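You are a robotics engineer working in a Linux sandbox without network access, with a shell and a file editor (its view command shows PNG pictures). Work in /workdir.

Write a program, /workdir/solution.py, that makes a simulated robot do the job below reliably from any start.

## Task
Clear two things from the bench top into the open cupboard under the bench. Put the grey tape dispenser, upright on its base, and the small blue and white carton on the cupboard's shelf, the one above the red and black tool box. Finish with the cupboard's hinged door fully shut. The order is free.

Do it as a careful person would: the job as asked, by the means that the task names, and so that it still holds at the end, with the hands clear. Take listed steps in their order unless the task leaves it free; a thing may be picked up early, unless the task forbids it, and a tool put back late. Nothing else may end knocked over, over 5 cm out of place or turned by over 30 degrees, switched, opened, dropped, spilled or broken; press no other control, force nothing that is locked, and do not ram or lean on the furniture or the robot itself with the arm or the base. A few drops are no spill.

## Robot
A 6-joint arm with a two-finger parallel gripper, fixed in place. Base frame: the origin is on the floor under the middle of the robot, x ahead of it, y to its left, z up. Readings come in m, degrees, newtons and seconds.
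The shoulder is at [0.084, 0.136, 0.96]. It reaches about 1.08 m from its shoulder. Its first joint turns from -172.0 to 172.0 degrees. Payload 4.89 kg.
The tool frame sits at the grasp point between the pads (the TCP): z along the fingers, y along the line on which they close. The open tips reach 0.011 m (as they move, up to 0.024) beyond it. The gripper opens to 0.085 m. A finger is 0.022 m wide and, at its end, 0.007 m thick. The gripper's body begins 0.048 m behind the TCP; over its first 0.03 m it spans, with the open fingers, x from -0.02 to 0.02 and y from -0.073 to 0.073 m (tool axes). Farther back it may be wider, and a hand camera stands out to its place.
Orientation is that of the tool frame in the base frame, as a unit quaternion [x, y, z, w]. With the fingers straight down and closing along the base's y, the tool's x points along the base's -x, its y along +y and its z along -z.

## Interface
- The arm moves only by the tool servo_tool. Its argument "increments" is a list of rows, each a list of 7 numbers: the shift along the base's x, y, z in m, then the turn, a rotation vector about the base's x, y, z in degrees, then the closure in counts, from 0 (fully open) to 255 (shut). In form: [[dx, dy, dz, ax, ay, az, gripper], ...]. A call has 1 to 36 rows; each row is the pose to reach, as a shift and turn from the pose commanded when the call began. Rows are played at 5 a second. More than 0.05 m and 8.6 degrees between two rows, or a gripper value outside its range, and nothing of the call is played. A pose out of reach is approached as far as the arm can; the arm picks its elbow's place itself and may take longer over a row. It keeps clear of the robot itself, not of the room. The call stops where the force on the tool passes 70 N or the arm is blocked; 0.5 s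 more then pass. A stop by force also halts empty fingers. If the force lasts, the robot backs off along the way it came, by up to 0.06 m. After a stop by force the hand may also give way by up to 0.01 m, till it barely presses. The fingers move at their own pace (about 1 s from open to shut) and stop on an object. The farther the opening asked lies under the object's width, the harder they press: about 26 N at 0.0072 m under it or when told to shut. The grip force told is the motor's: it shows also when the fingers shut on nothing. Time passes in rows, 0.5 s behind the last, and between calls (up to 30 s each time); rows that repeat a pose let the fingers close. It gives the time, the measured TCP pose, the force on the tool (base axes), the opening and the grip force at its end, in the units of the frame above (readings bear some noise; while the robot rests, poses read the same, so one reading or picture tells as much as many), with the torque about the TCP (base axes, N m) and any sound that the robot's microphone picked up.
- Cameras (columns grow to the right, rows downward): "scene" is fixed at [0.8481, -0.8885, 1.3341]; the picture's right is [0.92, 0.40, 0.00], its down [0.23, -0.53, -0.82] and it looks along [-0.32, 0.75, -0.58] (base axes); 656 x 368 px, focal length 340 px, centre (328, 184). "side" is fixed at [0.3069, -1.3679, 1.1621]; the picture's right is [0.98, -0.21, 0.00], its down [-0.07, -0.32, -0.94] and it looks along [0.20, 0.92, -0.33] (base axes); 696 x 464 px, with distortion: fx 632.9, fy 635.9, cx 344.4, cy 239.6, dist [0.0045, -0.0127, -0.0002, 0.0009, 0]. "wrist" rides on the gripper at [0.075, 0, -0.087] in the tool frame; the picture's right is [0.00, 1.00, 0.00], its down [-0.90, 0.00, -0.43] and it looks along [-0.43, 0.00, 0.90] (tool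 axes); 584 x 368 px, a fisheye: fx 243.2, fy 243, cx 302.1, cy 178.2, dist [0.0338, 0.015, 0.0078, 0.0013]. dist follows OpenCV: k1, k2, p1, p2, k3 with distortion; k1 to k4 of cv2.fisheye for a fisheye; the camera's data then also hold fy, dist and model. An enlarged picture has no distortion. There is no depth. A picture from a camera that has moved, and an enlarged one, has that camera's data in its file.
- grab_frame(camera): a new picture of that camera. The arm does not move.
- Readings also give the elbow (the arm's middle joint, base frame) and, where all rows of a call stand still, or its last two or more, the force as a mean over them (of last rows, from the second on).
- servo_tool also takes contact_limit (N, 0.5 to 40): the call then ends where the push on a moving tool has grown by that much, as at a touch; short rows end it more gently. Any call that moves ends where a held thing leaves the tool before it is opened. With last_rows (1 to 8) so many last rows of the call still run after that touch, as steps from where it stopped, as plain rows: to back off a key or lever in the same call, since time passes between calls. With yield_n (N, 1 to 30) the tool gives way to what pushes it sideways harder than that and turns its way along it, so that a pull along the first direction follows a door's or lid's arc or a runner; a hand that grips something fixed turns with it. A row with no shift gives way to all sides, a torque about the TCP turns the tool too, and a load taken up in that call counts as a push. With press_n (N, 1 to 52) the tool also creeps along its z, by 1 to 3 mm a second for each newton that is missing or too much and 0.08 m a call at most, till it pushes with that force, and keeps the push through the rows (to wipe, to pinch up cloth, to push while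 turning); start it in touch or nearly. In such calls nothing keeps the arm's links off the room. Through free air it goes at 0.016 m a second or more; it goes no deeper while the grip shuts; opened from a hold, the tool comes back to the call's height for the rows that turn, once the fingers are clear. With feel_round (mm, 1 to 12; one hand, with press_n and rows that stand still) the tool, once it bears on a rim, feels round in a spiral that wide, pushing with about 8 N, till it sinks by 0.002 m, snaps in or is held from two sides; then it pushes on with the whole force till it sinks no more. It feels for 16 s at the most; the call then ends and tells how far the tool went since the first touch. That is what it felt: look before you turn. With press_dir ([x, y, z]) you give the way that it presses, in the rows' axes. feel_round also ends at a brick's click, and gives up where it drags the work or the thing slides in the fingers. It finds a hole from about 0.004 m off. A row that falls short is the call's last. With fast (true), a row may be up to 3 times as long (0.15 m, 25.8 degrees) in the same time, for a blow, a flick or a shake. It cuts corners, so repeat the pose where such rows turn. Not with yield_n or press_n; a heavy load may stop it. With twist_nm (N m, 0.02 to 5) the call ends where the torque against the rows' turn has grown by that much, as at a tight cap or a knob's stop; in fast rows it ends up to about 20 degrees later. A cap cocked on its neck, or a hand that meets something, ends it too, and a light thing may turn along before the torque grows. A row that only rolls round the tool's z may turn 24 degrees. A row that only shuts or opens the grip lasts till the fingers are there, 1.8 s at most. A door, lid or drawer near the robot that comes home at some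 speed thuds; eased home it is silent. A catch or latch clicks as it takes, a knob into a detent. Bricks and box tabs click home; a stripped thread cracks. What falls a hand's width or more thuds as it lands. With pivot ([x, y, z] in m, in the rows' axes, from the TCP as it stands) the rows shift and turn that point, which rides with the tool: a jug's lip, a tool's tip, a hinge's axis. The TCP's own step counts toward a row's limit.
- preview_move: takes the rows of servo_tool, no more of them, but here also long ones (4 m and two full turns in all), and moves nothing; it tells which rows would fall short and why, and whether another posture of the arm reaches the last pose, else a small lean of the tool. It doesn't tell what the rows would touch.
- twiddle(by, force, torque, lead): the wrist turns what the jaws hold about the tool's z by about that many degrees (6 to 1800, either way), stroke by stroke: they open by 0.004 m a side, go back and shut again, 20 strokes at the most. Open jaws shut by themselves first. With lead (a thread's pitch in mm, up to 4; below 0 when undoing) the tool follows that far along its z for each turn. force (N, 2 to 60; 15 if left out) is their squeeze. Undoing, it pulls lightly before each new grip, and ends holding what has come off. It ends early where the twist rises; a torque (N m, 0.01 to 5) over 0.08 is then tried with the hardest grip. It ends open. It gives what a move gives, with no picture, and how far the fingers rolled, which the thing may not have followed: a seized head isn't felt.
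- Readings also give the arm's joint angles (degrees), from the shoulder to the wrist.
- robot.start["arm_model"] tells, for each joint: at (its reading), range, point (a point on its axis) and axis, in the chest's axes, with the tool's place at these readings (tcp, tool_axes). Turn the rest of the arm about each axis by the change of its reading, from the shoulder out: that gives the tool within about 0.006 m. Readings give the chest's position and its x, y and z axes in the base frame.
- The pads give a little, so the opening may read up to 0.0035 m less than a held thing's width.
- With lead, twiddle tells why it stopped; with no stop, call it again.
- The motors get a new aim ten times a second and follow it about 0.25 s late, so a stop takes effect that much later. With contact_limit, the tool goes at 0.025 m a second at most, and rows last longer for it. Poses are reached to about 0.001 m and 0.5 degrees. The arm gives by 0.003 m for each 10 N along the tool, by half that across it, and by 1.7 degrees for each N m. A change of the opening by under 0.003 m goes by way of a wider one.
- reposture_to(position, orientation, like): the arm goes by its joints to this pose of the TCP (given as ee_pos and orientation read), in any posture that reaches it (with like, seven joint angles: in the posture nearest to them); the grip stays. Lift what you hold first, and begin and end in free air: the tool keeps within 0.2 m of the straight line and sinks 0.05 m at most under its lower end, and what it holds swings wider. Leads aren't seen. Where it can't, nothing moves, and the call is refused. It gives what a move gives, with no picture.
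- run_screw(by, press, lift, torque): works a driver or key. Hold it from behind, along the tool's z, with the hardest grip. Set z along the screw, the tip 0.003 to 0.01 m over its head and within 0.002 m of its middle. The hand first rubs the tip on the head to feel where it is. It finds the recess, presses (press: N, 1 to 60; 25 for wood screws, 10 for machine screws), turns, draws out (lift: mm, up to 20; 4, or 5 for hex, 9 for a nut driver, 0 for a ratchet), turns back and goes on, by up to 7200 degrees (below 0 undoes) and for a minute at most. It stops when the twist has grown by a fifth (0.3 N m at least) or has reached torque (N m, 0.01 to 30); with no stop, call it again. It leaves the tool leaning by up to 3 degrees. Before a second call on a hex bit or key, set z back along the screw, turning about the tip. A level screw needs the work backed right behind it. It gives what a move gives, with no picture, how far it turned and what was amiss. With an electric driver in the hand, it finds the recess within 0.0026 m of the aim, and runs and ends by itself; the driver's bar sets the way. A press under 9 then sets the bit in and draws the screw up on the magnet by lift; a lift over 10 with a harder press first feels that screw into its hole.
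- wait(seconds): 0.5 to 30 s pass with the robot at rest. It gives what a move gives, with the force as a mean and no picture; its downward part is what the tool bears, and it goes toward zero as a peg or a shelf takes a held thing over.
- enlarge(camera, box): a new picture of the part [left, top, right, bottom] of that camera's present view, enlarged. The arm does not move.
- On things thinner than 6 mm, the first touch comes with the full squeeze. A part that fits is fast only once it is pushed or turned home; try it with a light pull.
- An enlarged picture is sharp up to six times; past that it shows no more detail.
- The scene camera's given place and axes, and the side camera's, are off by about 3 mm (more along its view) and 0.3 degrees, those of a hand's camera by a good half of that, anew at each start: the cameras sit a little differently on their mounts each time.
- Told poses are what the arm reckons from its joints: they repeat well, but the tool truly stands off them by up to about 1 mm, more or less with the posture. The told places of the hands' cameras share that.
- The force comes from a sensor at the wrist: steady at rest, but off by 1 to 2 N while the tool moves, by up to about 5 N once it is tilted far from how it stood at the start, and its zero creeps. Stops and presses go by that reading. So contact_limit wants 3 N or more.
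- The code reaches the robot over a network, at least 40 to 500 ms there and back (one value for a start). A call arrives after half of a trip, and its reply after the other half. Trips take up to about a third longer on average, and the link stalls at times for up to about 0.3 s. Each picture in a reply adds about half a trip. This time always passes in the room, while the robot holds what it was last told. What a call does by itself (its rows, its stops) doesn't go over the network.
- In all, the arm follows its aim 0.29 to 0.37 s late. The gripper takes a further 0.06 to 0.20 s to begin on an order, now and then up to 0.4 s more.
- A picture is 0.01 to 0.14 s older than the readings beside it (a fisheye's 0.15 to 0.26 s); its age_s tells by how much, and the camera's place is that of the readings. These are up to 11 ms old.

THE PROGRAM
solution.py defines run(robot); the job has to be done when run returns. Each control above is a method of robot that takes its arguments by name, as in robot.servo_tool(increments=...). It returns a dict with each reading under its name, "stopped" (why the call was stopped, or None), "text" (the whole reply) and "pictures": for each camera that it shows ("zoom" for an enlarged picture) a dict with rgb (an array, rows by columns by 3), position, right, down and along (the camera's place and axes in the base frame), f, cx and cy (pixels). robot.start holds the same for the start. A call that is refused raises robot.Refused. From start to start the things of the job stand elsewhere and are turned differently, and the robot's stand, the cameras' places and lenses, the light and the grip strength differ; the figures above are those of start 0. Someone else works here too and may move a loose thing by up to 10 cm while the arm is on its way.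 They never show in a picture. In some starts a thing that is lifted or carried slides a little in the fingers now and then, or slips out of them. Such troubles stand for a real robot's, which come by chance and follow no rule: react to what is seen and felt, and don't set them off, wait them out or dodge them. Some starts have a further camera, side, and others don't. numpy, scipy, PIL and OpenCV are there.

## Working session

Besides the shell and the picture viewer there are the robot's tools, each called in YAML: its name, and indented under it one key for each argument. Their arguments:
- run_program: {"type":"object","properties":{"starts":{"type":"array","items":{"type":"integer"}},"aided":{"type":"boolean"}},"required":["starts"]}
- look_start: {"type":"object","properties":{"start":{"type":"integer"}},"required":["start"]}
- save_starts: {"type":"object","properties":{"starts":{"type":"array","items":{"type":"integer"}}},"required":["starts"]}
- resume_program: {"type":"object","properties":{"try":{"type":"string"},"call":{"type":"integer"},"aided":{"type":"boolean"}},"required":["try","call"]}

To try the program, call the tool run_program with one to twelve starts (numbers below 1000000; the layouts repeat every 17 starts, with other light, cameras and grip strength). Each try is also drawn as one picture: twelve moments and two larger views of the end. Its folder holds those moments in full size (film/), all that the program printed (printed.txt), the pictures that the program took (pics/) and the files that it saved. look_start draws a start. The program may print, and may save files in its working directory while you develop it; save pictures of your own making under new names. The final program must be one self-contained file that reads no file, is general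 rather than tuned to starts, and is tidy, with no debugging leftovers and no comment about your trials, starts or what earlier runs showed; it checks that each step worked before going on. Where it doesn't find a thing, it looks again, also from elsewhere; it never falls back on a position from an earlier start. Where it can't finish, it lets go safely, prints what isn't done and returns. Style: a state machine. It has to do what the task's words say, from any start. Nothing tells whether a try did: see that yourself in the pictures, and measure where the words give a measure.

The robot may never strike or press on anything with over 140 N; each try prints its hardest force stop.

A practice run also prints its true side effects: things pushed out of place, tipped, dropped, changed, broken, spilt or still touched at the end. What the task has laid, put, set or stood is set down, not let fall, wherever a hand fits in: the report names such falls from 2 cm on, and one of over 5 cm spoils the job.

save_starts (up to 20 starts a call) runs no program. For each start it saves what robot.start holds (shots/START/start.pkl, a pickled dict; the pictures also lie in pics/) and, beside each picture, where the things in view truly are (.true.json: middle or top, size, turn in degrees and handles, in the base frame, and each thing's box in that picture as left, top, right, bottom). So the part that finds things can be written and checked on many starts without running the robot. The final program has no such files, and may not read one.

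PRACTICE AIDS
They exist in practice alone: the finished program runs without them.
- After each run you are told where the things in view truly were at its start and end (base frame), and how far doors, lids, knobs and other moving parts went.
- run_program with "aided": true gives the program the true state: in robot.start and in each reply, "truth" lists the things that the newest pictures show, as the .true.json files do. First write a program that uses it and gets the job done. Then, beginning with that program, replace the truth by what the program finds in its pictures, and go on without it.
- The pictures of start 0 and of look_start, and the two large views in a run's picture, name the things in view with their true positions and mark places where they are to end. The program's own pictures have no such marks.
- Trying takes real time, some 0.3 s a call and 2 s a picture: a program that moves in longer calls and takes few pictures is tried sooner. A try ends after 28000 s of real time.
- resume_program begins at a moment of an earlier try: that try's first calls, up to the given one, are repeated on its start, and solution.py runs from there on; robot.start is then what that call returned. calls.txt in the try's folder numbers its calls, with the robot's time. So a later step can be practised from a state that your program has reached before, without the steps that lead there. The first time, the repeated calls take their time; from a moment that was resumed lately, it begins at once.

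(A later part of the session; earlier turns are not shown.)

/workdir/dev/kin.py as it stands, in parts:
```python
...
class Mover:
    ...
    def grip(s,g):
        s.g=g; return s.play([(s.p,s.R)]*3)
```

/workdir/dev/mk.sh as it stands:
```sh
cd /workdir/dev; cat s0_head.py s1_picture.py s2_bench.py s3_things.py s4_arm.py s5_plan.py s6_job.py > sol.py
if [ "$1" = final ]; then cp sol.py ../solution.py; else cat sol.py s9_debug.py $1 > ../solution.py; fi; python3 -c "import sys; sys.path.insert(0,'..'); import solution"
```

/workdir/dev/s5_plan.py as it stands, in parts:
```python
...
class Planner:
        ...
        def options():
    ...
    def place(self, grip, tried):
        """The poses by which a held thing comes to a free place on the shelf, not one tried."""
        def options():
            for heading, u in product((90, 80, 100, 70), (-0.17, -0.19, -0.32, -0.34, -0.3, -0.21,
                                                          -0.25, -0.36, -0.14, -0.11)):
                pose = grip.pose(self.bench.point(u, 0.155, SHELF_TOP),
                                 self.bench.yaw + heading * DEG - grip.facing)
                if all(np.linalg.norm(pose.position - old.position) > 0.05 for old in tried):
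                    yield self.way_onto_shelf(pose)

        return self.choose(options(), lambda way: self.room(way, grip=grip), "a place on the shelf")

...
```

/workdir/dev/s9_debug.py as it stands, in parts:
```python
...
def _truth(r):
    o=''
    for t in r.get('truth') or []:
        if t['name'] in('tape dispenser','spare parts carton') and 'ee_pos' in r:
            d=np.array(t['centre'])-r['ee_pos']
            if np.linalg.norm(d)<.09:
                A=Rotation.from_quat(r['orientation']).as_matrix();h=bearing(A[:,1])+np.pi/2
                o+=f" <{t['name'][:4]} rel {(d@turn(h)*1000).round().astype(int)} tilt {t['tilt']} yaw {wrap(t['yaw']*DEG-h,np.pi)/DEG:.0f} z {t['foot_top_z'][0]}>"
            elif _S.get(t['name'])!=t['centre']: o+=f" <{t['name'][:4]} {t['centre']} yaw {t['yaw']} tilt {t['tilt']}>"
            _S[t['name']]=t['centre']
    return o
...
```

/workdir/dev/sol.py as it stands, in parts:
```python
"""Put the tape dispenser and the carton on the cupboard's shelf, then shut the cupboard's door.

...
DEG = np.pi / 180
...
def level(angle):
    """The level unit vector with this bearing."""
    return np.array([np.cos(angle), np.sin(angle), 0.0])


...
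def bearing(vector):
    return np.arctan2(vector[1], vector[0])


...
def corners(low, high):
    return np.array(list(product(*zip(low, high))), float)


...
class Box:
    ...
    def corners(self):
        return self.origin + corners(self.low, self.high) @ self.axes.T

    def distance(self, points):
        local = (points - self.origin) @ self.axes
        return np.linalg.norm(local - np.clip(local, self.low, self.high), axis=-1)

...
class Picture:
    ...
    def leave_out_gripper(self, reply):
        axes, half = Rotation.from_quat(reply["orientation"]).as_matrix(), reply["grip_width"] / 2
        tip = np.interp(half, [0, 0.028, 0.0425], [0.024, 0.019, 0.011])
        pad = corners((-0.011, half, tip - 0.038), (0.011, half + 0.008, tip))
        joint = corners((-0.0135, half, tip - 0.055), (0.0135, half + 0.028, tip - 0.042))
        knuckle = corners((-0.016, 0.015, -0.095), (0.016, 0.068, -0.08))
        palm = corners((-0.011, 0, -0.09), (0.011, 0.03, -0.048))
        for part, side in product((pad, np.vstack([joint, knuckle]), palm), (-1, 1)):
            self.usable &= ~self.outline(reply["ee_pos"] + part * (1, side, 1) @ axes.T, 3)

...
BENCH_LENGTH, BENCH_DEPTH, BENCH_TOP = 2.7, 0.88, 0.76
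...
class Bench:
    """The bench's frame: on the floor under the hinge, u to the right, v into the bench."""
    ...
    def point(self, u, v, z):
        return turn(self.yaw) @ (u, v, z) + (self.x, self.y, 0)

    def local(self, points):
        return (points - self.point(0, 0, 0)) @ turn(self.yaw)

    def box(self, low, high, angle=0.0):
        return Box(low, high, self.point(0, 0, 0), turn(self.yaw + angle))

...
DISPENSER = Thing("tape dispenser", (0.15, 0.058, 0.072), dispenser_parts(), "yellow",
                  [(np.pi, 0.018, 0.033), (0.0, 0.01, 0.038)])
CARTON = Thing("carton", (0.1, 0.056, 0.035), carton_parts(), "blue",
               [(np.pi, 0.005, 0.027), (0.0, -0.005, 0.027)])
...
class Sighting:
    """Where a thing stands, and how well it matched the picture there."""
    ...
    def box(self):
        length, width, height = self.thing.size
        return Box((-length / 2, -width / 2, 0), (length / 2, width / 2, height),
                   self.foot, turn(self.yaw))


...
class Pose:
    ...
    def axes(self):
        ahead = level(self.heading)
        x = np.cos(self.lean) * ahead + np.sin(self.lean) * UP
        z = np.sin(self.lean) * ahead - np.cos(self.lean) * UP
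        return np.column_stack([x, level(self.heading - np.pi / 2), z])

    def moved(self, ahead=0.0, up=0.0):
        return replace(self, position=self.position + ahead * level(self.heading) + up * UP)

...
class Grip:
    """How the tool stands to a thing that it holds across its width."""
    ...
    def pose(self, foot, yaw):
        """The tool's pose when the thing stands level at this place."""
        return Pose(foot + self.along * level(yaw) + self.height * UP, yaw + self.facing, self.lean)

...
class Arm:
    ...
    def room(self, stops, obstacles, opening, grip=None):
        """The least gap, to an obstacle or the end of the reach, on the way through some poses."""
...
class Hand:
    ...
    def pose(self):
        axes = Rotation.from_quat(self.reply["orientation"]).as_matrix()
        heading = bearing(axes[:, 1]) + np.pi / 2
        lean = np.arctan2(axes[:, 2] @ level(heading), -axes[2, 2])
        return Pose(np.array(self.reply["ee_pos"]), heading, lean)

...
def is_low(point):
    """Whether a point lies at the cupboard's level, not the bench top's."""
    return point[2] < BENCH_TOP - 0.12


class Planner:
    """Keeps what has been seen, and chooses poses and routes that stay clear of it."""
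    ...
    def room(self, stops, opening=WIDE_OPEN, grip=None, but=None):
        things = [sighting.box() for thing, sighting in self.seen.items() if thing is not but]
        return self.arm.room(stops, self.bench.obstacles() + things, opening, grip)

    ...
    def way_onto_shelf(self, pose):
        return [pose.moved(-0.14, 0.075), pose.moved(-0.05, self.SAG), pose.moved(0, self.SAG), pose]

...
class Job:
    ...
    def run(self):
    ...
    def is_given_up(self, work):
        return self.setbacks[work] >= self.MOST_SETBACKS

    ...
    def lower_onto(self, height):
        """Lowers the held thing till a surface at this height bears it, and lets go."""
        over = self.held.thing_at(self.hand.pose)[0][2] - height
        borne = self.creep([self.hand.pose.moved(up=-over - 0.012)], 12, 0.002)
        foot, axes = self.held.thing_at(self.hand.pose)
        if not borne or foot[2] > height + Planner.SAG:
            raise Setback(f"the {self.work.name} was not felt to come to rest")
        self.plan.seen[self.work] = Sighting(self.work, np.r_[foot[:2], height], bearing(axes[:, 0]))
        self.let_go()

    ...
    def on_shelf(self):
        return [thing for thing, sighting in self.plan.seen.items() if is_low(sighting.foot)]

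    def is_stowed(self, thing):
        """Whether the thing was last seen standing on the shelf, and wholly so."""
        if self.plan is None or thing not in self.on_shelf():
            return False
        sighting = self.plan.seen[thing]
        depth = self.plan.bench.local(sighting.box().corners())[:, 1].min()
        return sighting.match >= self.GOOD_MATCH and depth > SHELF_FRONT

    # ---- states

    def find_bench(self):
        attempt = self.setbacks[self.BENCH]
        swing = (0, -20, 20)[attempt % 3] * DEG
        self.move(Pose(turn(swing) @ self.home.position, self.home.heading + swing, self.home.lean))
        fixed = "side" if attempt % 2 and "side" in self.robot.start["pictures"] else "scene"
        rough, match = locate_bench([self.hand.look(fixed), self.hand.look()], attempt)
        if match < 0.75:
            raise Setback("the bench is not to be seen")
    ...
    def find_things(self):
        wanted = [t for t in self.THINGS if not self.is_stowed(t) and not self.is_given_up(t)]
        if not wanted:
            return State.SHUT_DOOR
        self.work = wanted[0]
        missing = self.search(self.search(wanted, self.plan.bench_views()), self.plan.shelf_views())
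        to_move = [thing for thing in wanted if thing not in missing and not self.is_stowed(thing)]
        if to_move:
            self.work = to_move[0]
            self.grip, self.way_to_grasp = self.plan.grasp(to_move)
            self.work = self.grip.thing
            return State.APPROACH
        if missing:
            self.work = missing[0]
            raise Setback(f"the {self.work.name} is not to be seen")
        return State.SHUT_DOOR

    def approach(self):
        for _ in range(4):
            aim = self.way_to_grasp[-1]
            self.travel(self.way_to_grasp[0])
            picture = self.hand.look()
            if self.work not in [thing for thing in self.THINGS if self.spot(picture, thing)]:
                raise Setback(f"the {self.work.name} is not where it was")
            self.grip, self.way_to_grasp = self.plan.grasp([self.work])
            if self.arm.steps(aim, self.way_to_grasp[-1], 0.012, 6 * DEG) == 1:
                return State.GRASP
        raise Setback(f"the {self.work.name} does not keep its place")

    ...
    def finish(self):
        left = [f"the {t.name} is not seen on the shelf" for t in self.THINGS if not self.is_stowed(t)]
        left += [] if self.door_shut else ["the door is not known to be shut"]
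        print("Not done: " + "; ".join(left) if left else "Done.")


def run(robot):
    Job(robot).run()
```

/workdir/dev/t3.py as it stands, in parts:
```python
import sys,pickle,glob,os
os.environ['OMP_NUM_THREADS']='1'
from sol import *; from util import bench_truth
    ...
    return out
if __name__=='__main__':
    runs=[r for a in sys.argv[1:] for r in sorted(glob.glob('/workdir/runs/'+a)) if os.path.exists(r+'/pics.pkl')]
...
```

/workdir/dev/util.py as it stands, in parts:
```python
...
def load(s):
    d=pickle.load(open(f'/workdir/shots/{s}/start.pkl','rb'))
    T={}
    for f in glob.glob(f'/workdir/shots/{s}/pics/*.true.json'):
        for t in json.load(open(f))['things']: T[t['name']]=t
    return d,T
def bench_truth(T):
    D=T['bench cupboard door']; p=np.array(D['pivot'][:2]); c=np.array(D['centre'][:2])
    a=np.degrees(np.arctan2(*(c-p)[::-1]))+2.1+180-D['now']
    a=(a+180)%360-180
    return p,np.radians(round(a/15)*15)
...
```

```bash
cd /workdir/dev && cat > ed.py <<'E'
def sub(f,a,b,n=1):
    s=open(f).read(); assert a in s,(f,a); open(f,'w').write(s.replace(a,b) if n==0 else s.replace(a,b,n))
def cut(f,a,b,new):
    s=open(f).read(); i=s.index(a); j=s.index(b,i); open(f,'w').write(s[:i]+new+s[j:])
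E
python3 - <<'E'
from ed import *
sub('s5_plan.py','''        return [pose.moved(-0.14, 0.075), pose.moved(-0.05, self.SAG), pose.moved(0, self.SAG), pose]''','''        over = pose.moved(up=self.SAG)
        return [pose.moved(-0.14, 0.075), over.moved(-0.05, 0.005), over, pose]''')
sub('s6_job.py','''        self.plan.seen[self.work] = Sighting(self.work, np.r_[foot[:2], height], bearing(axes[:, 0]))
''','''        foot[2] = height
        self.plan.seen[self.work] = Sighting(self.work, foot, bearing(axes[:, 0]))
''')
sub('s6_job.py','''        left = [f"the {t.name} is not seen on the shelf" for t in self.THINGS if not self.is_stowed(t)]
''','''        left = [f"the {thing.name} is not seen standing on the shelf"
                for thing in self.THINGS if not self.is_stowed(thing)]
        left += [f"the {self.work.name} could not be set down anywhere"] if self.held else []
''')
sub('s6_job.py','''            if self.work not in [thing for thing in self.THINGS if self.spot(picture, thing)]:''','''            if self.work not in [thing for thing in self.unstowed() if self.spot(picture, thing)]:''')
sub('s6_job.py','''                for thing in self.THINGS if not self.is_stowed(thing)]
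''','''                for thing in self.unstowed()]
''')
sub('s6_job.py','''    # ---- states
''','''    def unstowed(self):
        return [thing for thing in self.THINGS if not self.is_stowed(thing)]

    # ---- states
''')
sub('s6_job.py','[t for t in self.THINGS if not self.is_stowed(t) and not self.is_given_up(t)]','[thing for thing in self.unstowed() if not self.is_given_up(thing)]')
E
bash mk.sh; cat > q3.py <<'E'
import os,sys,io,contextlib,time; os.environ['OMP_NUM_THREADS']='1'
import sol; from sol import *; from util import *
from multiprocessing import Pool
D=[load(s) for s in range(40)]
def f(seed):
    rng=np.random.default_rng(seed); d,T=D[seed%40]; p,y=bench_truth(T); B=Bench(*p,y,np.pi/2)
    while 1:
        S={t:Sighting(t,B.point(rng.uniform(-1.08,-.47),rng.uniform(.02,.35),BENCH_TOP),rng.uniform(-np.pi,np.pi),.9) for t in(DISPENSER,CARTON)}
        if MODE=='nudge':
            for t,n in((DISPENSER,'tape dispenser'),(CARTON,'spare parts carton')):
                S[t].foot=np.r_[T[n]['centre'][:2],BENCH_TOP]; S[t].yaw=T[n]['yaw']*DEG
            t=(DISPENSER,CARTON)[rng.integers(2)]; S[t].foot=S[t].foot+rng.uniform(.04,.1)*level(rng.uniform(0,7)); S[t].yaw+=rng.uniform(-.4,.4)
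            if B.local(S[t].foot)[1]<.01: continue
        c=S[CARTON].box().corners(); P=np.vstack([np.linspace(a,b,12) for a in c for b in c]); gap=S[DISPENSER].box().distance(P).min()
        if gap>.01: break
    init={t.name:(B.local(s.foot)[:2].round(3),round(s.yaw/DEG)) for t,s in S.items()}
    class R:
        start=d; Refused=KeyError; r=dict(d); rows=0
        def servo_tool(s,increments,contact_limit=None):
            I=np.array(increments); assert len(I)<=36; Z=np.vstack([np.zeros(7),I]); s.rows+=len(I)
            assert np.linalg.norm(np.diff(Z[:,:3],axis=0),axis=1).max()<=.05,'shift'
            Q=Rotation.from_rotvec(Z[:,3:6],degrees=True); m=(Q[1:]*Q[:-1].inv()).magnitude().max()/DEG; assert m<=8.6,('angle',m)
            r=dict(s.r); r['ee_pos']=np.array(r['ee_pos'])+I[-1,:3]; r['orientation']=(Q[-1]*Rotation.from_quat(r['orientation'])).as_quat(); r['stopped']=None
            if contact_limit==12: r['ee_pos'][2]+=.012; r['stopped']='f'
            if contact_limit==15: r['ee_pos']-=.015*level(y+np.pi/2); r['stopped']='f'
            r['grip_width']=.085 if I[-1,6]==0 else (j.grip.thing.size[1] if j.work!='door' else 0)
            s.r=r; return r
    j=Job(R()); gaps=[]
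    sol.locate_bench=lambda *a:(B,1); sol.refine_bench=lambda *a:(B,1); sol.measure_door=lambda *a:replace(B,door_angle=0); Grip.is_ready=lambda *a:True
    j.hand.look=lambda *a:None
    def spot(pic,t):
        if t in j.on_shelf(): S[t]=j.plan.seen[t]; S[t].match=.9
        if is_low(S[t].foot)!=is_low(j.hand.pose.position): return False
        j.plan.seen[t]=S[t]; return True
    j.spot=spot
    def choose(self,options,room,what,*a):
        o=CH(self,options,room,what,*a); gaps.append((round(float(room(o)),4),what,getattr(j.work,'name',j.work),bool(j.held))); return o
    Planner.choose=choose
    o=io.StringIO()
    with contextlib.redirect_stdout(o):
        try: j.run()
        except AssertionError as e: print('ASSERT',e)
    return seed,o.getvalue(),min(gaps),j.robot.rows,round(gap,3),init
CH=Planner.choose; MODE=sys.argv[1]
if __name__=='__main__':
    R=Pool(2).map(f,eval(sys.argv[2]))
    for r in R:
        if r[1]!='Done.\n' or r[2][0]<.007: print(r[0],sorted(set(r[1].split('\n')))[1:],*r[2:])
    print(len(R),np.percentile([r[3] for r in R],[0,50,100]))
E
time python3 q3.py any 'range(200)'
```

```text
0 ['CARRY: no room for a place on the shelf', 'Not done: the tape dispenser is not seen standing on the shelf; the carton is not seen standing on the shelf'] (0.0121, 'a grasp', 'carton', False) 660 0.333 {'tape dispenser': (array([-0.691,  0.109]), -165), 'carton': (array([-1.07 ,  0.288]), 149)}
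1 ['CARRY: no room for a place on the shelf', 'Not done: the tape dispenser is not seen standing on the shelf; the carton is not seen standing on the shelf'] (0.0121, 'a grasp', 'carton', False) 504 0.215 {'tape dispenser': (array([-0.768,  0.334]), -128), 'carton': (array([-0.501,  0.123]), -28)}
2 ['CARRY: no room for a place on the shelf', 'FIND_THINGS: no room for a grasp', 'Not done: the tape dispenser is not seen standing on the shelf; the carton is not seen standing on the shelf'] (0.0126, "the arm's way", 'tape dispenser', True) 513 0.013 {'tape dispenser': (array([-0.92 ,  0.119]), 113), 'carton': (array([-1.024,  0.218]), 82)}
3 ['CARRY: no room for a place on the shelf', 'Not done: the tape dispenser is not seen standing on the shelf; the carton is not seen standing on the shelf'] (0.0121, 'a grasp', 'carton', False) 612 0.169 {'tape dispenser': (array([-1.028,  0.098]), 108), 'carton': (array([-0.725,  0.051]), -24)}
4 ['CARRY: no room for a place on the shelf', 'Not done: the tape dispenser is not seen standing on the shelf; the carton is not seen standing on the shelf'] (0.0121, 'a grasp', 'carton', False) 652 0.399 {'tape dispenser': (array([-0.505,  0.189]), 171), 'carton': (array([-1.031,  0.22 ]), -44)}
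5 ['CARRY: no room for a place on the shelf', 'Not done: the tape dispenser is not seen standing on the shelf; the carton is not seen standing on the shelf'] (0.0121, 'a grasp', 'carton', False) 653 0.267 {'tape dispenser': (array([-0.589,  0.287]), 6), 'carton': (array([-0.906,  0.038]), -42)}
6 ['CARRY: no room for a place on the shelf', 'Not done: the tape dispenser is not seen standing on the shelf; the carton is not seen standing on the shelf'] (0.0099, 'a grasp', 'carton', False) 523 0.132 {'tape dispenser': (array([-0.752,  0.133]), -47), 'carton': (array([-0.852,  0.346]), 48)}
7 ['CARRY: no room for a place on the shelf', 'Not done: the tape dispenser is not seen standing on the shelf; the carton is not seen standing on the shelf'] (0.0121, 'a grasp', 'carton', False) 579 0.222 {'tape dispenser': (array([-0.699,  0.316]), 99), 'carton': (array([-0.943,  0.119]), 134)}
8 ['CARRY: no room for a place on the shelf', 'Not done: the tape dispenser is not seen standing on the shelf; the carton is not seen standing on the shelf'] (0.0121, 'a grasp', 'carton', False) 596 0.15 {'tape dispenser': (array([-0.881,  0.346]), -65), 'carton': (array([-0.599,  0.307]), -39)}
9 ['CARRY: no room for a place on the shelf', 'Not done: the tape dispenser is not seen standing on the shelf; the carton is not seen standing on the shelf'] (0.0121, 'a grasp', 'carton', False) 689 0.061 {'tape dispenser': (array([-0.549,  0.115]), 37), 'carton': (array([-0.606,  0.256]), 150)}
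10 ['CARRY: no room for a place on the shelf', 'Not done: the tape dispenser is not seen standing on the shelf; the carton is not seen standing on the shelf'] (0.0121, 'a grasp', 'carton', False) 669 0.383 {'tape dispenser': (array([-0.497,  0.089]), 118), 'carton': (array([-0.989,  0.189]), -131)}
11 ['CARRY: no room for a place on the shelf', 'Not done: the tape dispenser is not seen standing on the shelf; the carton is not seen standing on the shelf'] (0.0121, 'a grasp', 'carton', False) 646 0.209 {'tape dispenser': (array([-1.037,  0.063]), 161), 'carton': (array([-0.701,  0.142]), 4)}
12 ['CARRY: no room for a place on the shelf', 'Not done: the tape dispenser is not seen standing on the shelf; the carton is not seen standing on the shelf'] (0.0121, 'a grasp', 'carton', False) 501 0.081 {'tape dispenser': (array([-0.927,  0.332]), -112), 'carton': (array([-0.971,  0.135]), -97)}
13 ['CARRY: no room for a place on the shelf', 'Not done: the tape dispenser is not seen standing on the shelf; the carton is not seen standing on the shelf'] (0.0121, 'a grasp', 'carton', False) 607 0.332 {'tape dispenser': (array([-0.552,  0.302]), 112), 'carton': (array([-0.921,  0.045]), 161)}
14 ['CARRY: no room for a place on the shelf', 'Not done: the tape dispenser is not seen standing on the shelf; the carton is not seen standing on the shelf'] (0.0121, 'a grasp', 'carton', False) 513 0.106 {'tape dispenser': (array([-0.685,  0.263]), -36), 'carton': (array([-0.771,  0.095]), 54)}
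15 ['CARRY: no room for a place on the shelf', 'Not done: the tape dispenser is not seen standing on the shelf; the carton is not seen standing on the shelf'] (0.0121, 'a grasp', 'carton', False) 584 0.295 {'tape dispenser': (array([-0.657,  0.289]), -56), 'carton': (array([-1.053,  0.209]), -127)}
16 ['CARRY: no room for a place on the shelf', 'Not done: the tape dispenser is not seen standing on the shelf; the carton is not seen standing on the shelf'] (0.0121, 'a grasp', 'carton', False) 663 0.067 {'tape dispenser': (array([-0.734,  0.162]), -146), 'carton': (array([-0.868,  0.225]), -172)}
17 ['CARRY: no room for a place on the shelf', 'Not done: the tape dispenser is not seen standing on the shelf; the carton is not seen standing on the shelf'] (0.0121, 'a grasp', 'carton', False) 561 0.189 {'tape dispenser': (array([-0.565,  0.073]), 21), 'carton': (array([-0.855,  0.091]), -41)}
18 ['CARRY: no room for a place on the shelf', 'Not done: the tape dispenser is not seen standing on the shelf; the carton is not seen standing on the shelf'] (0.0121, 'a grasp', 'carton', False) 602 0.103 {'tape dispenser': (array([-0.836,  0.257]), -79), 'carton': (array([-1.03,  0.34]), 23)}
19 ['CARRY: no room for a place on the shelf', 'Not done: the tape dispenser is not seen standing on the shelf; the carton is not seen standing on the shelf'] (0.0121, 'a grasp', 'carton', False) 506 0.222 {'tape dispenser': (array([-0.824,  0.326]), -81), 'carton': (array([-1.043,  0.122]), 79)}
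20 ['CARRY: no room for a place on the shelf', 'Not done: the tape dispenser is not seen standing on the shelf; the carton is not seen standing on the shelf'] (0.0121, 'a grasp', 'carton', False) 603 0.077 {'tape dispenser': (array([-0.909,  0.172]), -136), 'carton': (array([-0.761,  0.155]), -154)}
21 ['CARRY: no room for a place on the shelf', 'Not done: the tape dispenser is not seen standing on the shelf; the carton is not seen standing on the shelf'] (0.0121, 'a grasp', 'carton', False) 677 0.304 {'tape dispenser': (array([-0.604,  0.22 ]), 76), 'carton': (array([-1.026,  0.228]), 173)}
22 ['CARRY: no room for a place on the shelf', 'Not done: the tape dispenser is not seen standing on the shelf; the carton is not seen standing on the shelf'] (0.0121, 'a grasp', 'carton', False) 744 0.074 {'tape dispenser': (array([-0.857,  0.086]), -148), 'carton': (array([-0.682,  0.172]), 176)}
23 ['CARRY: no room for a place on the shelf', 'Not done: the tape dispenser is not seen standing on the shelf; the carton is not seen standing on the shelf'] (0.0121, 'a grasp', 'carton', False) 581 0.271 {'tape dispenser': (array([-0.657,  0.232]), -134), 'carton': (array([-1.011,  0.236]), 127)}
24 ['CARRY: no room for a place on the shelf', 'FIND_THINGS: no room for a grasp', 'Not done: the tape dispenser is not seen standing on the shelf; the carton is not seen standing on the shelf'] (0.0135, 'a grasp', 'tape dispenser', False) 565 0.027 {'tape dispenser': (array([-0.879,  0.154]), 27), 'carton': (array([-0.771,  0.206]), 25)}
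25 ['CARRY: no room for a place on the shelf', 'Not done: the tape dispenser is not seen standing on the shelf; the carton is not seen standing on the shelf'] (0.0121, 'a grasp', 'carton', False) 492 0.048 {'tape dispenser': (array([-0.982,  0.02 ]), -102), 'carton': (array([-0.856,  0.021]), -110)}
26 ['CARRY: no room for a place on the shelf', 'Not done: the tape dispenser is not seen standing on the shelf; the carton is not seen standing on the shelf'] (0.0121, 'a grasp', 'carton', False) 709 0.1 {'tape dispenser': (array([-0.78 ,  0.097]), -156), 'carton': (array([-0.645,  0.288]), 17)}
27 ['CARRY: no room for a place on the shelf', 'Not done: the tape dispenser is not seen standing on the shelf; the carton is not seen standing on the shelf'] (0.0121, 'a grasp', 'carton', False) 628 0.219 {'tape dispenser': (array([-0.654,  0.124]), -136), 'carton': (array([-0.883,  0.327]), 104)}
28 ['CARRY: no room for a place on the shelf', 'Not done: the tape dispenser is not seen standing on the shelf; the carton is not seen standing on the shelf'] (0.0121, 'a grasp', 'carton', False) 522 0.467 {'tape dispenser': (array([-0.56 ,  0.312]), 96), 'carton': (array([-1.06 ,  0.037]), -61)}
29 ['CARRY: no room for a place on the shelf', 'Not done: the tape dispenser is not seen standing on the shelf; the carton is not seen standing on the shelf'] (0.0121, 'a grasp', 'carton', False) 737 0.123 {'tape dispenser': (array([-1.049,  0.187]), 7), 'carton': (array([-0.918,  0.063]), -173)}
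30 ['CARRY: no room for a place on the shelf', 'Not done: the tape dispenser is not seen standing on the shelf; the carton is not seen standing on the shelf'] (0.0121, 'a grasp', 'carton', False) 718 0.125 {'tape dispenser': (array([-0.936,  0.162]), -147), 'carton': (array([-0.719,  0.278]), 132)}
31 ['CARRY: no room for a place on the shelf', 'Not done: the tape dispenser is not seen standing on the shelf; the carton is not seen standing on the shelf'] (0.0121, 'a grasp', 'carton', False) 619 0.241 {'tape dispenser': (array([-0.529,  0.042]), 62), 'carton': (array([-0.792,  0.244]), -166)}
32 ['CARRY: no room for a place on the shelf', 'FIND_THINGS: no room for a grasp', 'Not done: the tape dispenser is not seen standing on the shelf; the carton is not seen standing on the shelf'] (0.0121, 'a grasp', 'carton', False) 425 0.016 {'tape dispenser': (array([-0.982,  0.209]), -44), 'carton': (array([-0.883,  0.247]), 170)}
33 ['CARRY: no room for a place on the shelf', 'Not done: the tape dispenser is not seen standing on the shelf; the carton is not seen standing on the shelf'] (0.0121, 'a grasp', 'carton', False) 595 0.09 {'tape dispenser': (array([-0.619,  0.199]), -107), 'carton': (array([-0.765,  0.1  ]), -162)}
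34 ['CARRY: no room for a place on the shelf', 'Not done: the tape dispenser is not seen standing on the shelf; the carton is not seen standing on the shelf'] (0.0121, 'a grasp', 'carton', False) 573 0.28 {'tape dispenser': (array([-1.078,  0.308]), -93), 'carton': (array([-0.683,  0.18 ]), 104)}
35 ['CARRY: no room for a place on the shelf', 'Not done: the tape dispenser is not seen standing on the shelf; the carton is not seen standing on the shelf'] (0.0121, 'a grasp', 'carton', False) 709 0.272 {'tape dispenser': (array([-0.874,  0.171]), 157), 'carton': (array([-0.502,  0.052]), -180)}
36 ['CARRY: no room for a place on the shelf', 'FIND_THINGS: no room for a grasp', 'Not done: the tape dispenser is not seen standing on the shelf; the carton is not seen standing on the shelf'] (0.0181, 'a grasp', 'tape dispenser', False) 528 0.035 {'tape dispenser': (array([-0.97 ,  0.151]), 142), 'carton': (array([-0.834,  0.245]), 4)}
37 ['CARRY: no room for a place on the shelf', 'Not done: the tape dispenser is not seen standing on the shelf; the carton is not seen standing on the shelf'] (0.0121, 'a grasp', 'carton', False) 510 0.462 {'tape dispenser': (array([-0.482,  0.041]), -114), 'carton': (array([-1.014,  0.3  ]), 72)}
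38 ['CARRY: no room for a place on the shelf', 'Not done: the tape dispenser is not seen standing on the shelf; the carton is not seen standing on the shelf'] (0.0079, 'a grasp', 'carton', False) 682 0.132 {'tape dispenser': (array([-0.784,  0.102]), 79), 'carton': (array([-0.693,  0.328]), -166)}
39 ['CARRY: no room for a place on the shelf', 'Not done: the tape dispenser is not seen standing on the shelf; the carton is not seen standing on the shelf'] (0.0121, 'a grasp', 'carton', False) 566 0.032 {'tape dispenser': (array([-0.774,  0.198]), -131), 'carton': (array([-0.893,  0.211]), 105)}
40 ['CARRY: no room for a place on the shelf', 'Not done: the tape dispenser is not seen standing on the shelf; the carton is not seen standing on the shelf'] (0.0121, 'a grasp', 'carton', False) 716 0.273 {'tape dispenser': (array([-0.635,  0.249]), 159), 'carton': (array([-1.044,  0.248]), 152)}
41 ['CARRY: no room for a place on the shelf', 'Not done: the tape dispenser is not seen standing on the shelf; the carton is not seen standing on the shelf; the carton could not be set down anywhere; the door is not known to be shut', "PUT_BACK: no room for the arm's way"] (0.0121, 'a grasp', 'carton', False) 387 0.307 {'tape dispenser': (array([-0.874,  0.162]), 34), 'carton': (array([-0.485,  0.326]), -159)}
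42 ['CARRY: no room for a place on the shelf', 'Not done: the tape dispenser is not seen standing on the shelf; the carton is not seen standing on the shelf'] (0.0113, 'a grasp', 'tape dispenser', False) 639 0.035 {'tape dispenser': (array([-0.608,  0.165]), 129), 'carton': (array([-0.655,  0.051]), 171)}
43 ['CARRY: no room for a place on the shelf', 'Not done: the tape dispenser is not seen standing on the shelf; the carton is not seen standing on the shelf'] (0.0121, 'a grasp', 'carton', False) 552 0.096 {'tape dispenser': (array([-0.682,  0.034]), -173), 'carton': (array([-0.568,  0.214]), -99)}
44 ['CARRY: no room for a place on the shelf', 'Not done: the tape dispenser is not seen standing on the shelf; the carton is not seen standing on the shelf'] (0.0121, 'a grasp', 'carton', False) 594 0.387 {'tape dispenser': (array([-1.005,  0.105]), -34), 'carton': (array([-0.489,  0.074]), 129)}
45 ['CARRY: no room for a place on the shelf', 'Not done: the tape dispenser is not seen standing on the shelf; the carton is not seen standing on the shelf'] (0.0121, 'a grasp', 'carton', False) 590 0.027 {'tape dispenser': (array([-0.73 ,  0.194]), 95), 'carton': (array([-0.585,  0.188]), 101)}
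46 ['CARRY: no room for a place on the shelf', 'Not done: the tape dispenser is not seen standing on the shelf; the carton is not seen standing on the shelf'] (0.0121, 'a grasp', 'carton', False) 507 0.197 {'tape dispenser': (array([-0.528,  0.045]), -82), 'carton': (array([-0.701,  0.328]), -149)}
47 ['CARRY: no room for a place on the shelf', 'Not done: the tape dispenser is not seen standing on the shelf; the carton is not seen standing on the shelf'] (0.0121, 'a grasp', 'carton', False) 644 0.271 {'tape dispenser': (array([-0.628,  0.269]), -13), 'carton': (array([-1.017,  0.339]), -65)}
48 ['CARRY: no room for a place on the shelf', 'Not done: the tape dispenser is not seen standing on the shelf; the carton is not seen standing on the shelf'] (0.0121, 'a grasp', 'carton', False) 639 0.068 {'tape dispenser': (array([-0.844,  0.217]), 5), 'carton': (array([-0.656,  0.235]), 131)}
49 ['CARRY: no room for a place on the shelf', 'Not done: the tape dispenser is not seen standing on the shelf; the carton is not seen standing on the shelf'] (0.0121, 'a grasp', 'carton', False) 499 0.037 {'tape dispenser': (array([-0.859,  0.216]), -39), 'carton': (array([-0.7  ,  0.236]), -175)}
< truncated lines 51-152 >
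...', 'carton', False) 646 0.027 {'tape dispenser': (array([-0.78 ,  0.139]), 75), 'carton': (array([-0.659,  0.176]), -8)}
152 ['CARRY: no room for a place on the shelf', 'Not done: the tape dispenser is not seen standing on the shelf; the carton is not seen standing on the shelf'] (0.0121, 'a grasp', 'carton', False) 600 0.108 {'tape dispenser': (array([-0.947,  0.106]), -162), 'carton': (array([-0.751,  0.199]), 104)}
153 ['CARRY: no room for a place on the shelf', 'Not done: the tape dispenser is not seen standing on the shelf; the carton is not seen standing on the shelf'] (0.0121, 'a grasp', 'carton', False) 627 0.14 {'tape dispenser': (array([-0.845,  0.212]), 151), 'carton': (array([-1.075,  0.341]), -96)}
154 ['CARRY: no room for a place on the shelf', 'Not done: the tape dispenser is not seen standing on the shelf; the carton is not seen standing on the shelf'] (0.0121, 'a grasp', 'carton', False) 592 0.147 {'tape dispenser': (array([-0.724,  0.238]), -106), 'carton': (array([-0.958,  0.319]), -152)}
155 ['CARRY: no room for a place on the shelf', 'Not done: the tape dispenser is not seen standing on the shelf; the carton is not seen standing on the shelf'] (0.0121, 'a grasp', 'carton', False) 560 0.154 {'tape dispenser': (array([-0.89 ,  0.294]), -50), 'carton': (array([-0.687,  0.102]), 81)}
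156 ['CARRY: no room for a place on the shelf', 'Not done: the tape dispenser is not seen standing on the shelf; the carton is not seen standing on the shelf'] (0.0121, 'a grasp', 'carton', False) 606 0.395 {'tape dispenser': (array([-0.511,  0.263]), -101), 'carton': (array([-1.028,  0.335]), -28)}
157 ['CARRY: no room for a place on the shelf', 'Not done: the tape dispenser is not seen standing on the shelf; the carton is not seen standing on the shelf'] (0.0121, 'a grasp', 'carton', False) 608 0.109 {'tape dispenser': (array([-0.92 ,  0.304]), -38), 'carton': (array([-0.961,  0.129]), 145)}
158 ['CARRY: no room for a place on the shelf', 'Not done: the tape dispenser is not seen standing on the shelf; the carton is not seen standing on the shelf'] (0.0121, 'a grasp', 'carton', False) 592 0.14 {'tape dispenser': (array([-0.489,  0.277]), 34), 'carton': (array([-0.717,  0.265]), 175)}
159 ['CARRY: no room for a place on the shelf', 'Not done: the tape dispenser is not seen standing on the shelf; the carton is not seen standing on the shelf'] (0.0121, 'a grasp', 'carton', False) 537 0.208 {'tape dispenser': (array([-0.586,  0.21 ]), -50), 'carton': (array([-0.903,  0.347]), -42)}
160 ['CARRY: no room for a place on the shelf', 'FIND_THINGS: no room for a grasp', 'Not done: the tape dispenser is not seen standing on the shelf; the carton is not seen standing on the shelf'] (0.0165, "the arm's way", 'tape dispenser', True) 455 0.016 {'tape dispenser': (array([-0.865,  0.023]), -8), 'carton': (array([-0.798,  0.161]), -123)}
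161 ['CARRY: no room for a place on the shelf', 'Not done: the tape dispenser is not seen standing on the shelf; the carton is not seen standing on the shelf'] (0.0121, 'a grasp', 'carton', False) 497 0.051 {'tape dispenser': (array([-0.794,  0.259]), -94), 'carton': (array([-0.921,  0.214]), -118)}
162 ['CARRY: no room for a place on the shelf', 'Not done: the tape dispenser is not seen standing on the shelf; the carton is not seen standing on the shelf'] (0.0121, 'a grasp', 'carton', False) 685 0.381 {'tape dispenser': (array([-1.036,  0.097]), 52), 'carton': (array([-0.584,  0.021]), 34)}
163 ['CARRY: no room for a place on the shelf', 'Not done: the tape dispenser is not seen standing on the shelf; the carton is not seen standing on the shelf'] (0.0121, 'a grasp', 'carton', False) 632 0.238 {'tape dispenser': (array([-0.855,  0.047]), 3), 'carton': (array([-0.539,  0.247]), 149)}
164 ['CARRY: no room for a place on the shelf', 'Not done: the tape dispenser is not seen standing on the shelf; the carton is not seen standing on the shelf'] (0.0121, 'a grasp', 'carton', False) 645 0.205 {'tape dispenser': (array([-0.754,  0.03 ]), -143), 'carton': (array([-1.037,  0.07 ]), 131)}
165 ['CARRY: no room for a place on the shelf', 'Not done: the tape dispenser is not seen standing on the shelf; the carton is not seen standing on the shelf'] (0.0121, 'a grasp', 'carton', False) 630 0.197 {'tape dispenser': (array([-0.798,  0.211]), 98), 'carton': (array([-0.505,  0.303]), -137)}
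166 ['CARRY: no room for a place on the shelf', 'Not done: the tape dispenser is not seen standing on the shelf; the carton is not seen standing on the shelf'] (0.0121, 'a grasp', 'carton', False) 587 0.253 {'tape dispenser': (array([-0.643,  0.076]), 74), 'carton': (array([-0.939,  0.331]), 62)}
167 ['CARRY: no room for a place on the shelf', 'Not done: the tape dispenser is not seen standing on the shelf; the carton is not seen standing on the shelf'] (0.0121, 'a grasp', 'carton', False) 560 0.133 {'tape dispenser': (array([-0.743,  0.058]), 13), 'carton': (array([-0.924,  0.177]), -87)}
168 ['CARRY: no room for a place on the shelf', 'Not done: the tape dispenser is not seen standing on the shelf; the carton is not seen standing on the shelf'] (0.0121, 'a grasp', 'carton', False) 600 0.255 {'tape dispenser': (array([-0.915,  0.033]), 114), 'carton': (array([-0.588,  0.219]), -55)}
169 ['CARRY: no room for a place on the shelf', 'Not done: the tape dispenser is not seen standing on the shelf; the carton is not seen standing on the shelf'] (0.0121, 'a grasp', 'carton', False) 530 0.104 {'tape dispenser': (array([-0.789,  0.272]), -14), 'carton': (array([-0.648,  0.086]), -106)}
170 ['CARRY: no room for a place on the shelf', 'Not done: the tape dispenser is not seen standing on the shelf; the carton is not seen standing on the shelf'] (0.0121, 'a grasp', 'carton', False) 590 0.148 {'tape dispenser': (array([-0.6  ,  0.336]), 129), 'carton': (array([-0.492,  0.081]), 170)}
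171 ['CARRY: no room for a place on the shelf', 'FIND_THINGS: no room for a grasp', 'Not done: the tape dispenser is not seen standing on the shelf; the carton is not seen standing on the shelf'] (0.0037, 'a grasp', 'tape dispenser', False) 553 0.022 {'tape dispenser': (array([-1.017,  0.27 ]), 15), 'carton': (array([-0.914,  0.291]), 18)}
172 ['CARRY: no room for a place on the shelf', 'Not done: the tape dispenser is not seen standing on the shelf; the carton is not seen standing on the shelf'] (0.0121, 'a grasp', 'carton', False) 658 0.045 {'tape dispenser': (array([-0.976,  0.325]), 32), 'carton': (array([-0.893,  0.177]), -47)}
173 ['CARRY: no room for a place on the shelf', 'Not done: the tape dispenser is not seen standing on the shelf; the carton is not seen standing on the shelf'] (0.0121, 'a grasp', 'carton', False) 539 0.15 {'tape dispenser': (array([-1.038,  0.187]), -79), 'carton': (array([-0.78 ,  0.131]), 48)}
174 ['CARRY: no room for a place on the shelf', 'Not done: the tape dispenser is not seen standing on the shelf; the carton is not seen standing on the shelf'] (0.0121, 'a grasp', 'carton', False) 507 0.281 {'tape dispenser': (array([-0.518,  0.295]), 152), 'carton': (array([-0.829,  0.057]), 14)}
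175 ['CARRY: no room for a place on the shelf', 'Not done: the tape dispenser is not seen standing on the shelf; the carton is not seen standing on the shelf'] (0.0121, 'a grasp', 'carton', False) 617 0.241 {'tape dispenser': (array([-0.736,  0.194]), -153), 'carton': (array([-1.054,  0.057]), -67)}
176 ['CARRY: no room for a place on the shelf', 'Not done: the tape dispenser is not seen standing on the shelf; the carton is not seen standing on the shelf'] (0.0121, 'a grasp', 'carton', False) 631 0.141 {'tape dispenser': (array([-0.526,  0.069]), 155), 'carton': (array([-0.55 ,  0.291]), -50)}
177 ['CARRY: no room for a place on the shelf', 'FIND_THINGS: no room for a grasp', 'Not done: the tape dispenser is not seen standing on the shelf; the carton is not seen standing on the shelf'] (0.0203, 'a grasp', 'tape dispenser', False) 571 0.038 {'tape dispenser': (array([-0.784,  0.123]), 33), 'carton': (array([-0.751,  0.291]), -119)}
178 ['CARRY: no room for a place on the shelf', 'Not done: the tape dispenser is not seen standing on the shelf; the carton is not seen standing on the shelf'] (0.0121, 'a grasp', 'carton', False) 566 0.256 {'tape dispenser': (array([-0.59 ,  0.264]), -135), 'carton': (array([-0.931,  0.267]), 151)}
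179 ['CARRY: no room for a place on the shelf', 'Not done: the tape dispenser is not seen standing on the shelf; the carton is not seen standing on the shelf'] (0.0, "the arm's way", 'tape dispenser', True) 784 0.378 {'tape dispenser': (array([-0.52,  0.33]), 166), 'carton': (array([-1.002,  0.262]), -129)}
180 ['CARRY: no room for a place on the shelf', 'Not done: the tape dispenser is not seen standing on the shelf; the carton is not seen standing on the shelf'] (0.0121, 'a grasp', 'carton', False) 680 0.141 {'tape dispenser': (array([-0.729,  0.24 ]), 19), 'carton': (array([-0.953,  0.079]), 10)}
181 ['CARRY: no room for a place on the shelf', 'Not done: the tape dispenser is not seen standing on the shelf; the carton is not seen standing on the shelf'] (0.0121, 'a grasp', 'carton', False) 641 0.058 {'tape dispenser': (array([-0.6  ,  0.214]), -18), 'carton': (array([-0.713,  0.312]), 16)}
182 ['CARRY: no room for a place on the shelf', 'Not done: the tape dispenser is not seen standing on the shelf; the carton is not seen standing on the shelf'] (0.0121, 'a grasp', 'carton', False) 544 0.066 {'tape dispenser': (array([-0.979,  0.125]), -9), 'carton': (array([-0.898,  0.28 ]), -75)}
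183 ['CARRY: no room for a place on the shelf', 'Not done: the tape dispenser is not seen standing on the shelf; the carton is not seen standing on the shelf'] (0.0, "the arm's way", 'tape dispenser', True) 509 0.437 {'tape dispenser': (array([-0.5  ,  0.318]), 68), 'carton': (array([-1.031,  0.275]), 89)}
184 ['CARRY: no room for a place on the shelf', 'Not done: the tape dispenser is not seen standing on the shelf; the carton is not seen standing on the shelf'] (0.0121, 'a grasp', 'carton', False) 509 0.305 {'tape dispenser': (array([-1.069,  0.213]), 137), 'carton': (array([-0.642,  0.285]), -95)}
185 ['CARRY: no room for a place on the shelf', 'Not done: the tape dispenser is not seen standing on the shelf; the carton is not seen standing on the shelf'] (0.0106, 'a grasp', 'carton', False) 500 0.042 {'tape dispenser': (array([-1.065,  0.121]), 74), 'carton': (array([-0.936,  0.096]), -127)}
186 ['CARRY: no room for a place on the shelf', 'Not done: the tape dispenser is not seen standing on the shelf; the carton is not seen standing on the shelf'] (0.0121, 'a grasp', 'carton', False) 499 0.268 {'tape dispenser': (array([-0.923,  0.188]), -11), 'carton': (array([-0.543,  0.306]), 145)}
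187 ['CARRY: no room for a place on the shelf', 'Not done: the tape dispenser is not seen standing on the shelf; the carton is not seen standing on the shelf'] (0.0121, 'a grasp', 'carton', False) 531 0.089 {'tape dispenser': (array([-0.925,  0.136]), 2), 'carton': (array([-0.895,  0.301]), 28)}
188 ['CARRY: no room for a place on the shelf', 'Not done: the tape dispenser is not seen standing on the shelf; the carton is not seen standing on the shelf'] (0.0121, 'a grasp', 'carton', False) 536 0.178 {'tape dispenser': (array([-1.021,  0.257]), 121), 'carton': (array([-0.706,  0.259]), -24)}
189 ['CARRY: no room for a place on the shelf', 'Not done: the tape dispenser is not seen standing on the shelf; the carton is not seen standing on the shelf'] (0.0121, 'a grasp', 'carton', False) 637 0.086 {'tape dispenser': (array([-0.783,  0.066]), -14), 'carton': (array([-0.575,  0.066]), -170)}
190 ['CARRY: no room for a place on the shelf', 'Not done: the tape dispenser is not seen standing on the shelf; the carton is not seen standing on the shelf'] (0.0121, 'a grasp', 'carton', False) 706 0.064 {'tape dispenser': (array([-0.756,  0.047]), 177), 'carton': (array([-0.681,  0.214]), 140)}
191 ['CARRY: no room for a place on the shelf', 'Not done: the tape dispenser is not seen standing on the shelf; the carton is not seen standing on the shelf'] (0.0121, 'a grasp', 'carton', False) 718 0.227 {'tape dispenser': (array([-0.487,  0.282]), -144), 'carton': (array([-0.837,  0.215]), 67)}
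192 ['CARRY: no room for a place on the shelf', 'Not done: the tape dispenser is not seen standing on the shelf; the carton is not seen standing on the shelf'] (0.0118, 'a grasp', 'carton', False) 713 0.246 {'tape dispenser': (array([-0.678,  0.22 ]), -177), 'carton': (array([-1.022,  0.338]), 54)}
193 ['CARRY: no room for a place on the shelf', 'Not done: the tape dispenser is not seen standing on the shelf; the carton is not seen standing on the shelf'] (0.0121, 'a grasp', 'carton', False) 613 0.144 {'tape dispenser': (array([-0.771,  0.103]), 73), 'carton': (array([-1.   ,  0.042]), 17)}
194 ['CARRY: no room for a place on the shelf', 'Not done: the tape dispenser is not seen standing on the shelf; the carton is not seen standing on the shelf'] (0.0121, 'a grasp', 'carton', False) 583 0.169 {'tape dispenser': (array([-0.553,  0.306]), -85), 'carton': (array([-0.786,  0.174]), 164)}
195 ['CARRY: no room for a place on the shelf', 'Not done: the tape dispenser is not seen standing on the shelf; the carton is not seen standing on the shelf'] (0.0121, 'a grasp', 'carton', False) 593 0.15 {'tape dispenser': (array([-1.059,  0.048]), 102), 'carton': (array([-0.896,  0.22 ]), -118)}
196 ['CARRY: no room for a place on the shelf', 'FIND_THINGS: no room for a grasp', 'Not done: the tape dispenser is not seen standing on the shelf; the carton is not seen standing on the shelf'] (0.0181, 'a grasp', 'tape dispenser', False) 572 0.456 {'tape dispenser': (array([-1.033,  0.141]), -145), 'carton': (array([-0.492,  0.327]), 119)}
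197 ['CARRY: no room for a place on the shelf', 'Not done: the tape dispenser is not seen standing on the shelf; the carton is not seen standing on the shelf'] (0.0121, 'a grasp', 'carton', False) 588 0.161 {'tape dispenser': (array([-0.51 ,  0.279]), 108), 'carton': (array([-0.732,  0.126]), 139)}
198 ['CARRY: no room for a place on the shelf', 'Not done: the tape dispenser is not seen standing on the shelf; the carton is not seen standing on the shelf'] (0.0121, 'a grasp', 'carton', False) 570 0.047 {'tape dispenser': (array([-0.593,  0.291]), -149), 'carton': (array([-0.733,  0.279]), 144)}
199 ['CARRY: no room for a place on the shelf', 'Not done: the tape dispenser is not seen standing on the shelf; the carton is not seen standing on the shelf'] (0.0121, 'a grasp', 'carton', False) 729 0.231 {'tape dispenser': (array([-0.669,  0.22 ]), -153), 'carton': (array([-0.998,  0.201]), 179)}
200 [328. 592. 784.]
real	4m40.470s
user	9m5.566s
sys	0m0.273s
```

```bash
cd /workdir/dev && python3 - <<'E'
from ed import *
sub('s5_plan.py','''        return self.choose(options(), lambda way: self.room(way, grip=grip), "a place on the shelf")''','''        def room(way):
            return min(self.room(way[:-1], grip=grip), self.room(way[-1:]))

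        return self.choose(options(), room, "a place on the shelf")''')
sub('q3.py',"    for r in R:\n        if r[1]!='Done.\\n' or r[2][0]<.007: print(r[0],sorted(set(r[1].split('\\n')))[1:],*r[2:])","    for r in sorted(R,key=lambda r:(r[1]=='Done.\\n',r[2][0]))[:14]: print(r[0],[x[:45] for x in sorted(set(r[1].split('\\n')))[1:]],*r[2:])")
sub('q3.py',"init={t.name:(B.local(s.foot)[:2].round(3),round(s.yaw/DEG)) for t,s in S.items()}","init=[(*B.local(s.foot)[:2].round(2).tolist(),round(s.yaw/DEG)) for t,s in S.items()]")
E
bash mk.sh; time python3 q3.py any 'range(160)' | cut -c1-260
```

```text
76 ['FIND_THINGS: no room for a grasp', 'Not done: the tape dispenser is not seen stan'] (0.0121, 'a grasp', 'carton', False) 567 0.193 [(-0.59, 0.35, 66), (-0.64, 0.05, -69)]
121 ['FIND_THINGS: no room for a grasp', 'Not done: the tape dispenser is not seen stan'] (0.0235, 'the door', 'door', False) 328 0.016 [(-0.69, 0.12, 117), (-0.73, 0.22, 106)]
41 ['Done.'] (0.0, "the arm's way", 'carton', True) 897 0.307 [(-0.87, 0.16, 34), (-0.48, 0.33, -159)]
82 ['Done.'] (0.0, "the arm's way", 'tape dispenser', True) 906 0.024 [(-0.47, 0.3, -102), (-0.48, 0.15, 158)]
98 ['Done.'] (0.0, "the arm's way", 'tape dispenser', True) 771 0.339 [(-0.5, 0.3, -154), (-0.9, 0.05, -54)]
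118 ['Done.'] (0.0, "the arm's way", 'tape dispenser', True) 891 0.333 [(-0.51, 0.33, -80), (-0.95, 0.2, -167)]
55 ['Done.'] (0.0049, "the arm's way", 'tape dispenser', True) 885 0.297 [(-0.57, 0.31, -101), (-0.94, 0.18, 91)]
141 ['Done.'] (0.0077, "the arm's way", 'tape dispenser', True) 968 0.241 [(-0.63, 0.35, -179), (-0.97, 0.2, 36)]
130 ['Done.'] (0.0079, "the arm's way", 'tape dispenser', False) 754 0.103 [(-0.8, 0.05, -70), (-0.83, 0.27, -16)]
106 ['Done.'] (0.0117, 'a grasp', 'tape dispenser', False) 1055 0.377 [(-0.48, 0.03, -136), (-0.8, 0.34, -130)]
140 ['Done.'] (0.0119, "the arm's way", 'tape dispenser', False) 875 0.165 [(-0.67, 0.23, 75), (-0.94, 0.22, 21)]
0 ['Done.'] (0.0121, 'a grasp', 'carton', False) 915 0.333 [(-0.69, 0.11, -165), (-1.07, 0.29, 149)]
1 ['Done.'] (0.0121, 'a grasp', 'carton', False) 784 0.215 [(-0.77, 0.33, -128), (-0.5, 0.12, -28)]
2 ['Done.'] (0.0121, 'a grasp', 'carton', False) 859 0.013 [(-0.92, 0.12, 113), (-1.02, 0.22, 82)]
160 [ 328.  879. 1055.]
real	0m51.357s
user	1m40.028s
sys	0m0.264s
```

```bash
cd /workdir/dev && time python3 q3.py nudge 'range(600)' | cut -c1-260
```

```text
174 ['Done.'] (0.0089, 'a grasp', 'carton', False) 871 0.016 [(-0.66, 0.09, 5), (-0.65, 0.18, -17)]
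125 ['Done.'] (0.011, 'a grasp', 'tape dispenser', False) 831 0.183 [(-0.68, 0.18, -150), (-0.97, 0.09, -64)]
521 ['Done.'] (0.011, 'a grasp', 'carton', False) 753 0.208 [(-0.63, 0.14, -143), (-0.91, 0.16, 53)]
130 ['Done.'] (0.0114, 'a grasp', 'tape dispenser', False) 728 0.032 [(-0.58, 0.04, 79), (-0.67, 0.13, -89)]
55 ['Done.'] (0.0115, "the arm's way", 'carton', True) 853 0.037 [(-0.62, 0.13, 102), (-0.71, 0.24, 33)]
242 ['Done.'] (0.0115, "the arm's way", 'tape dispenser', True) 966 0.191 [(-0.58, 0.15, 79), (-0.88, 0.24, -6)]
227 ['Done.'] (0.0117, "the arm's way", 'tape dispenser', False) 783 0.1 [(-0.52, 0.12, 64), (-0.69, 0.2, -66)]
254 ['Done.'] (0.0118, 'a grasp', 'tape dispenser', False) 857 0.031 [(-0.66, 0.09, 5), (-0.66, 0.18, -4)]
370 ['Done.'] (0.0119, 'a grasp', 'carton', False) 871 0.016 [(-0.58, 0.04, 79), (-0.66, 0.12, -80)]
435 ['Done.'] (0.0119, 'a grasp', 'tape dispenser', False) 895 0.113 [(-0.7, 0.1, -144), (-0.87, 0.16, 39)]
491 ['Done.'] (0.0119, 'a grasp', 'carton', False) 1008 0.147 [(-0.69, 0.07, 130), (-0.93, 0.2, -131)]
0 ['Done.'] (0.0121, 'a grasp', 'carton', False) 787 0.142 [(-0.63, 0.21, 43), (-0.84, 0.06, 1)]
1 ['Done.'] (0.0121, 'a grasp', 'carton', False) 1040 0.168 [(-0.64, 0.07, -165), (-0.87, 0.16, 39)]
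2 ['Done.'] (0.0121, 'a grasp', 'carton', False) 875 0.173 [(-0.64, 0.19, 64), (-0.92, 0.26, 1)]
600 [ 728.  837. 1040.]
real	4m27.879s
user	7m53.850s
sys	0m0.572s
```

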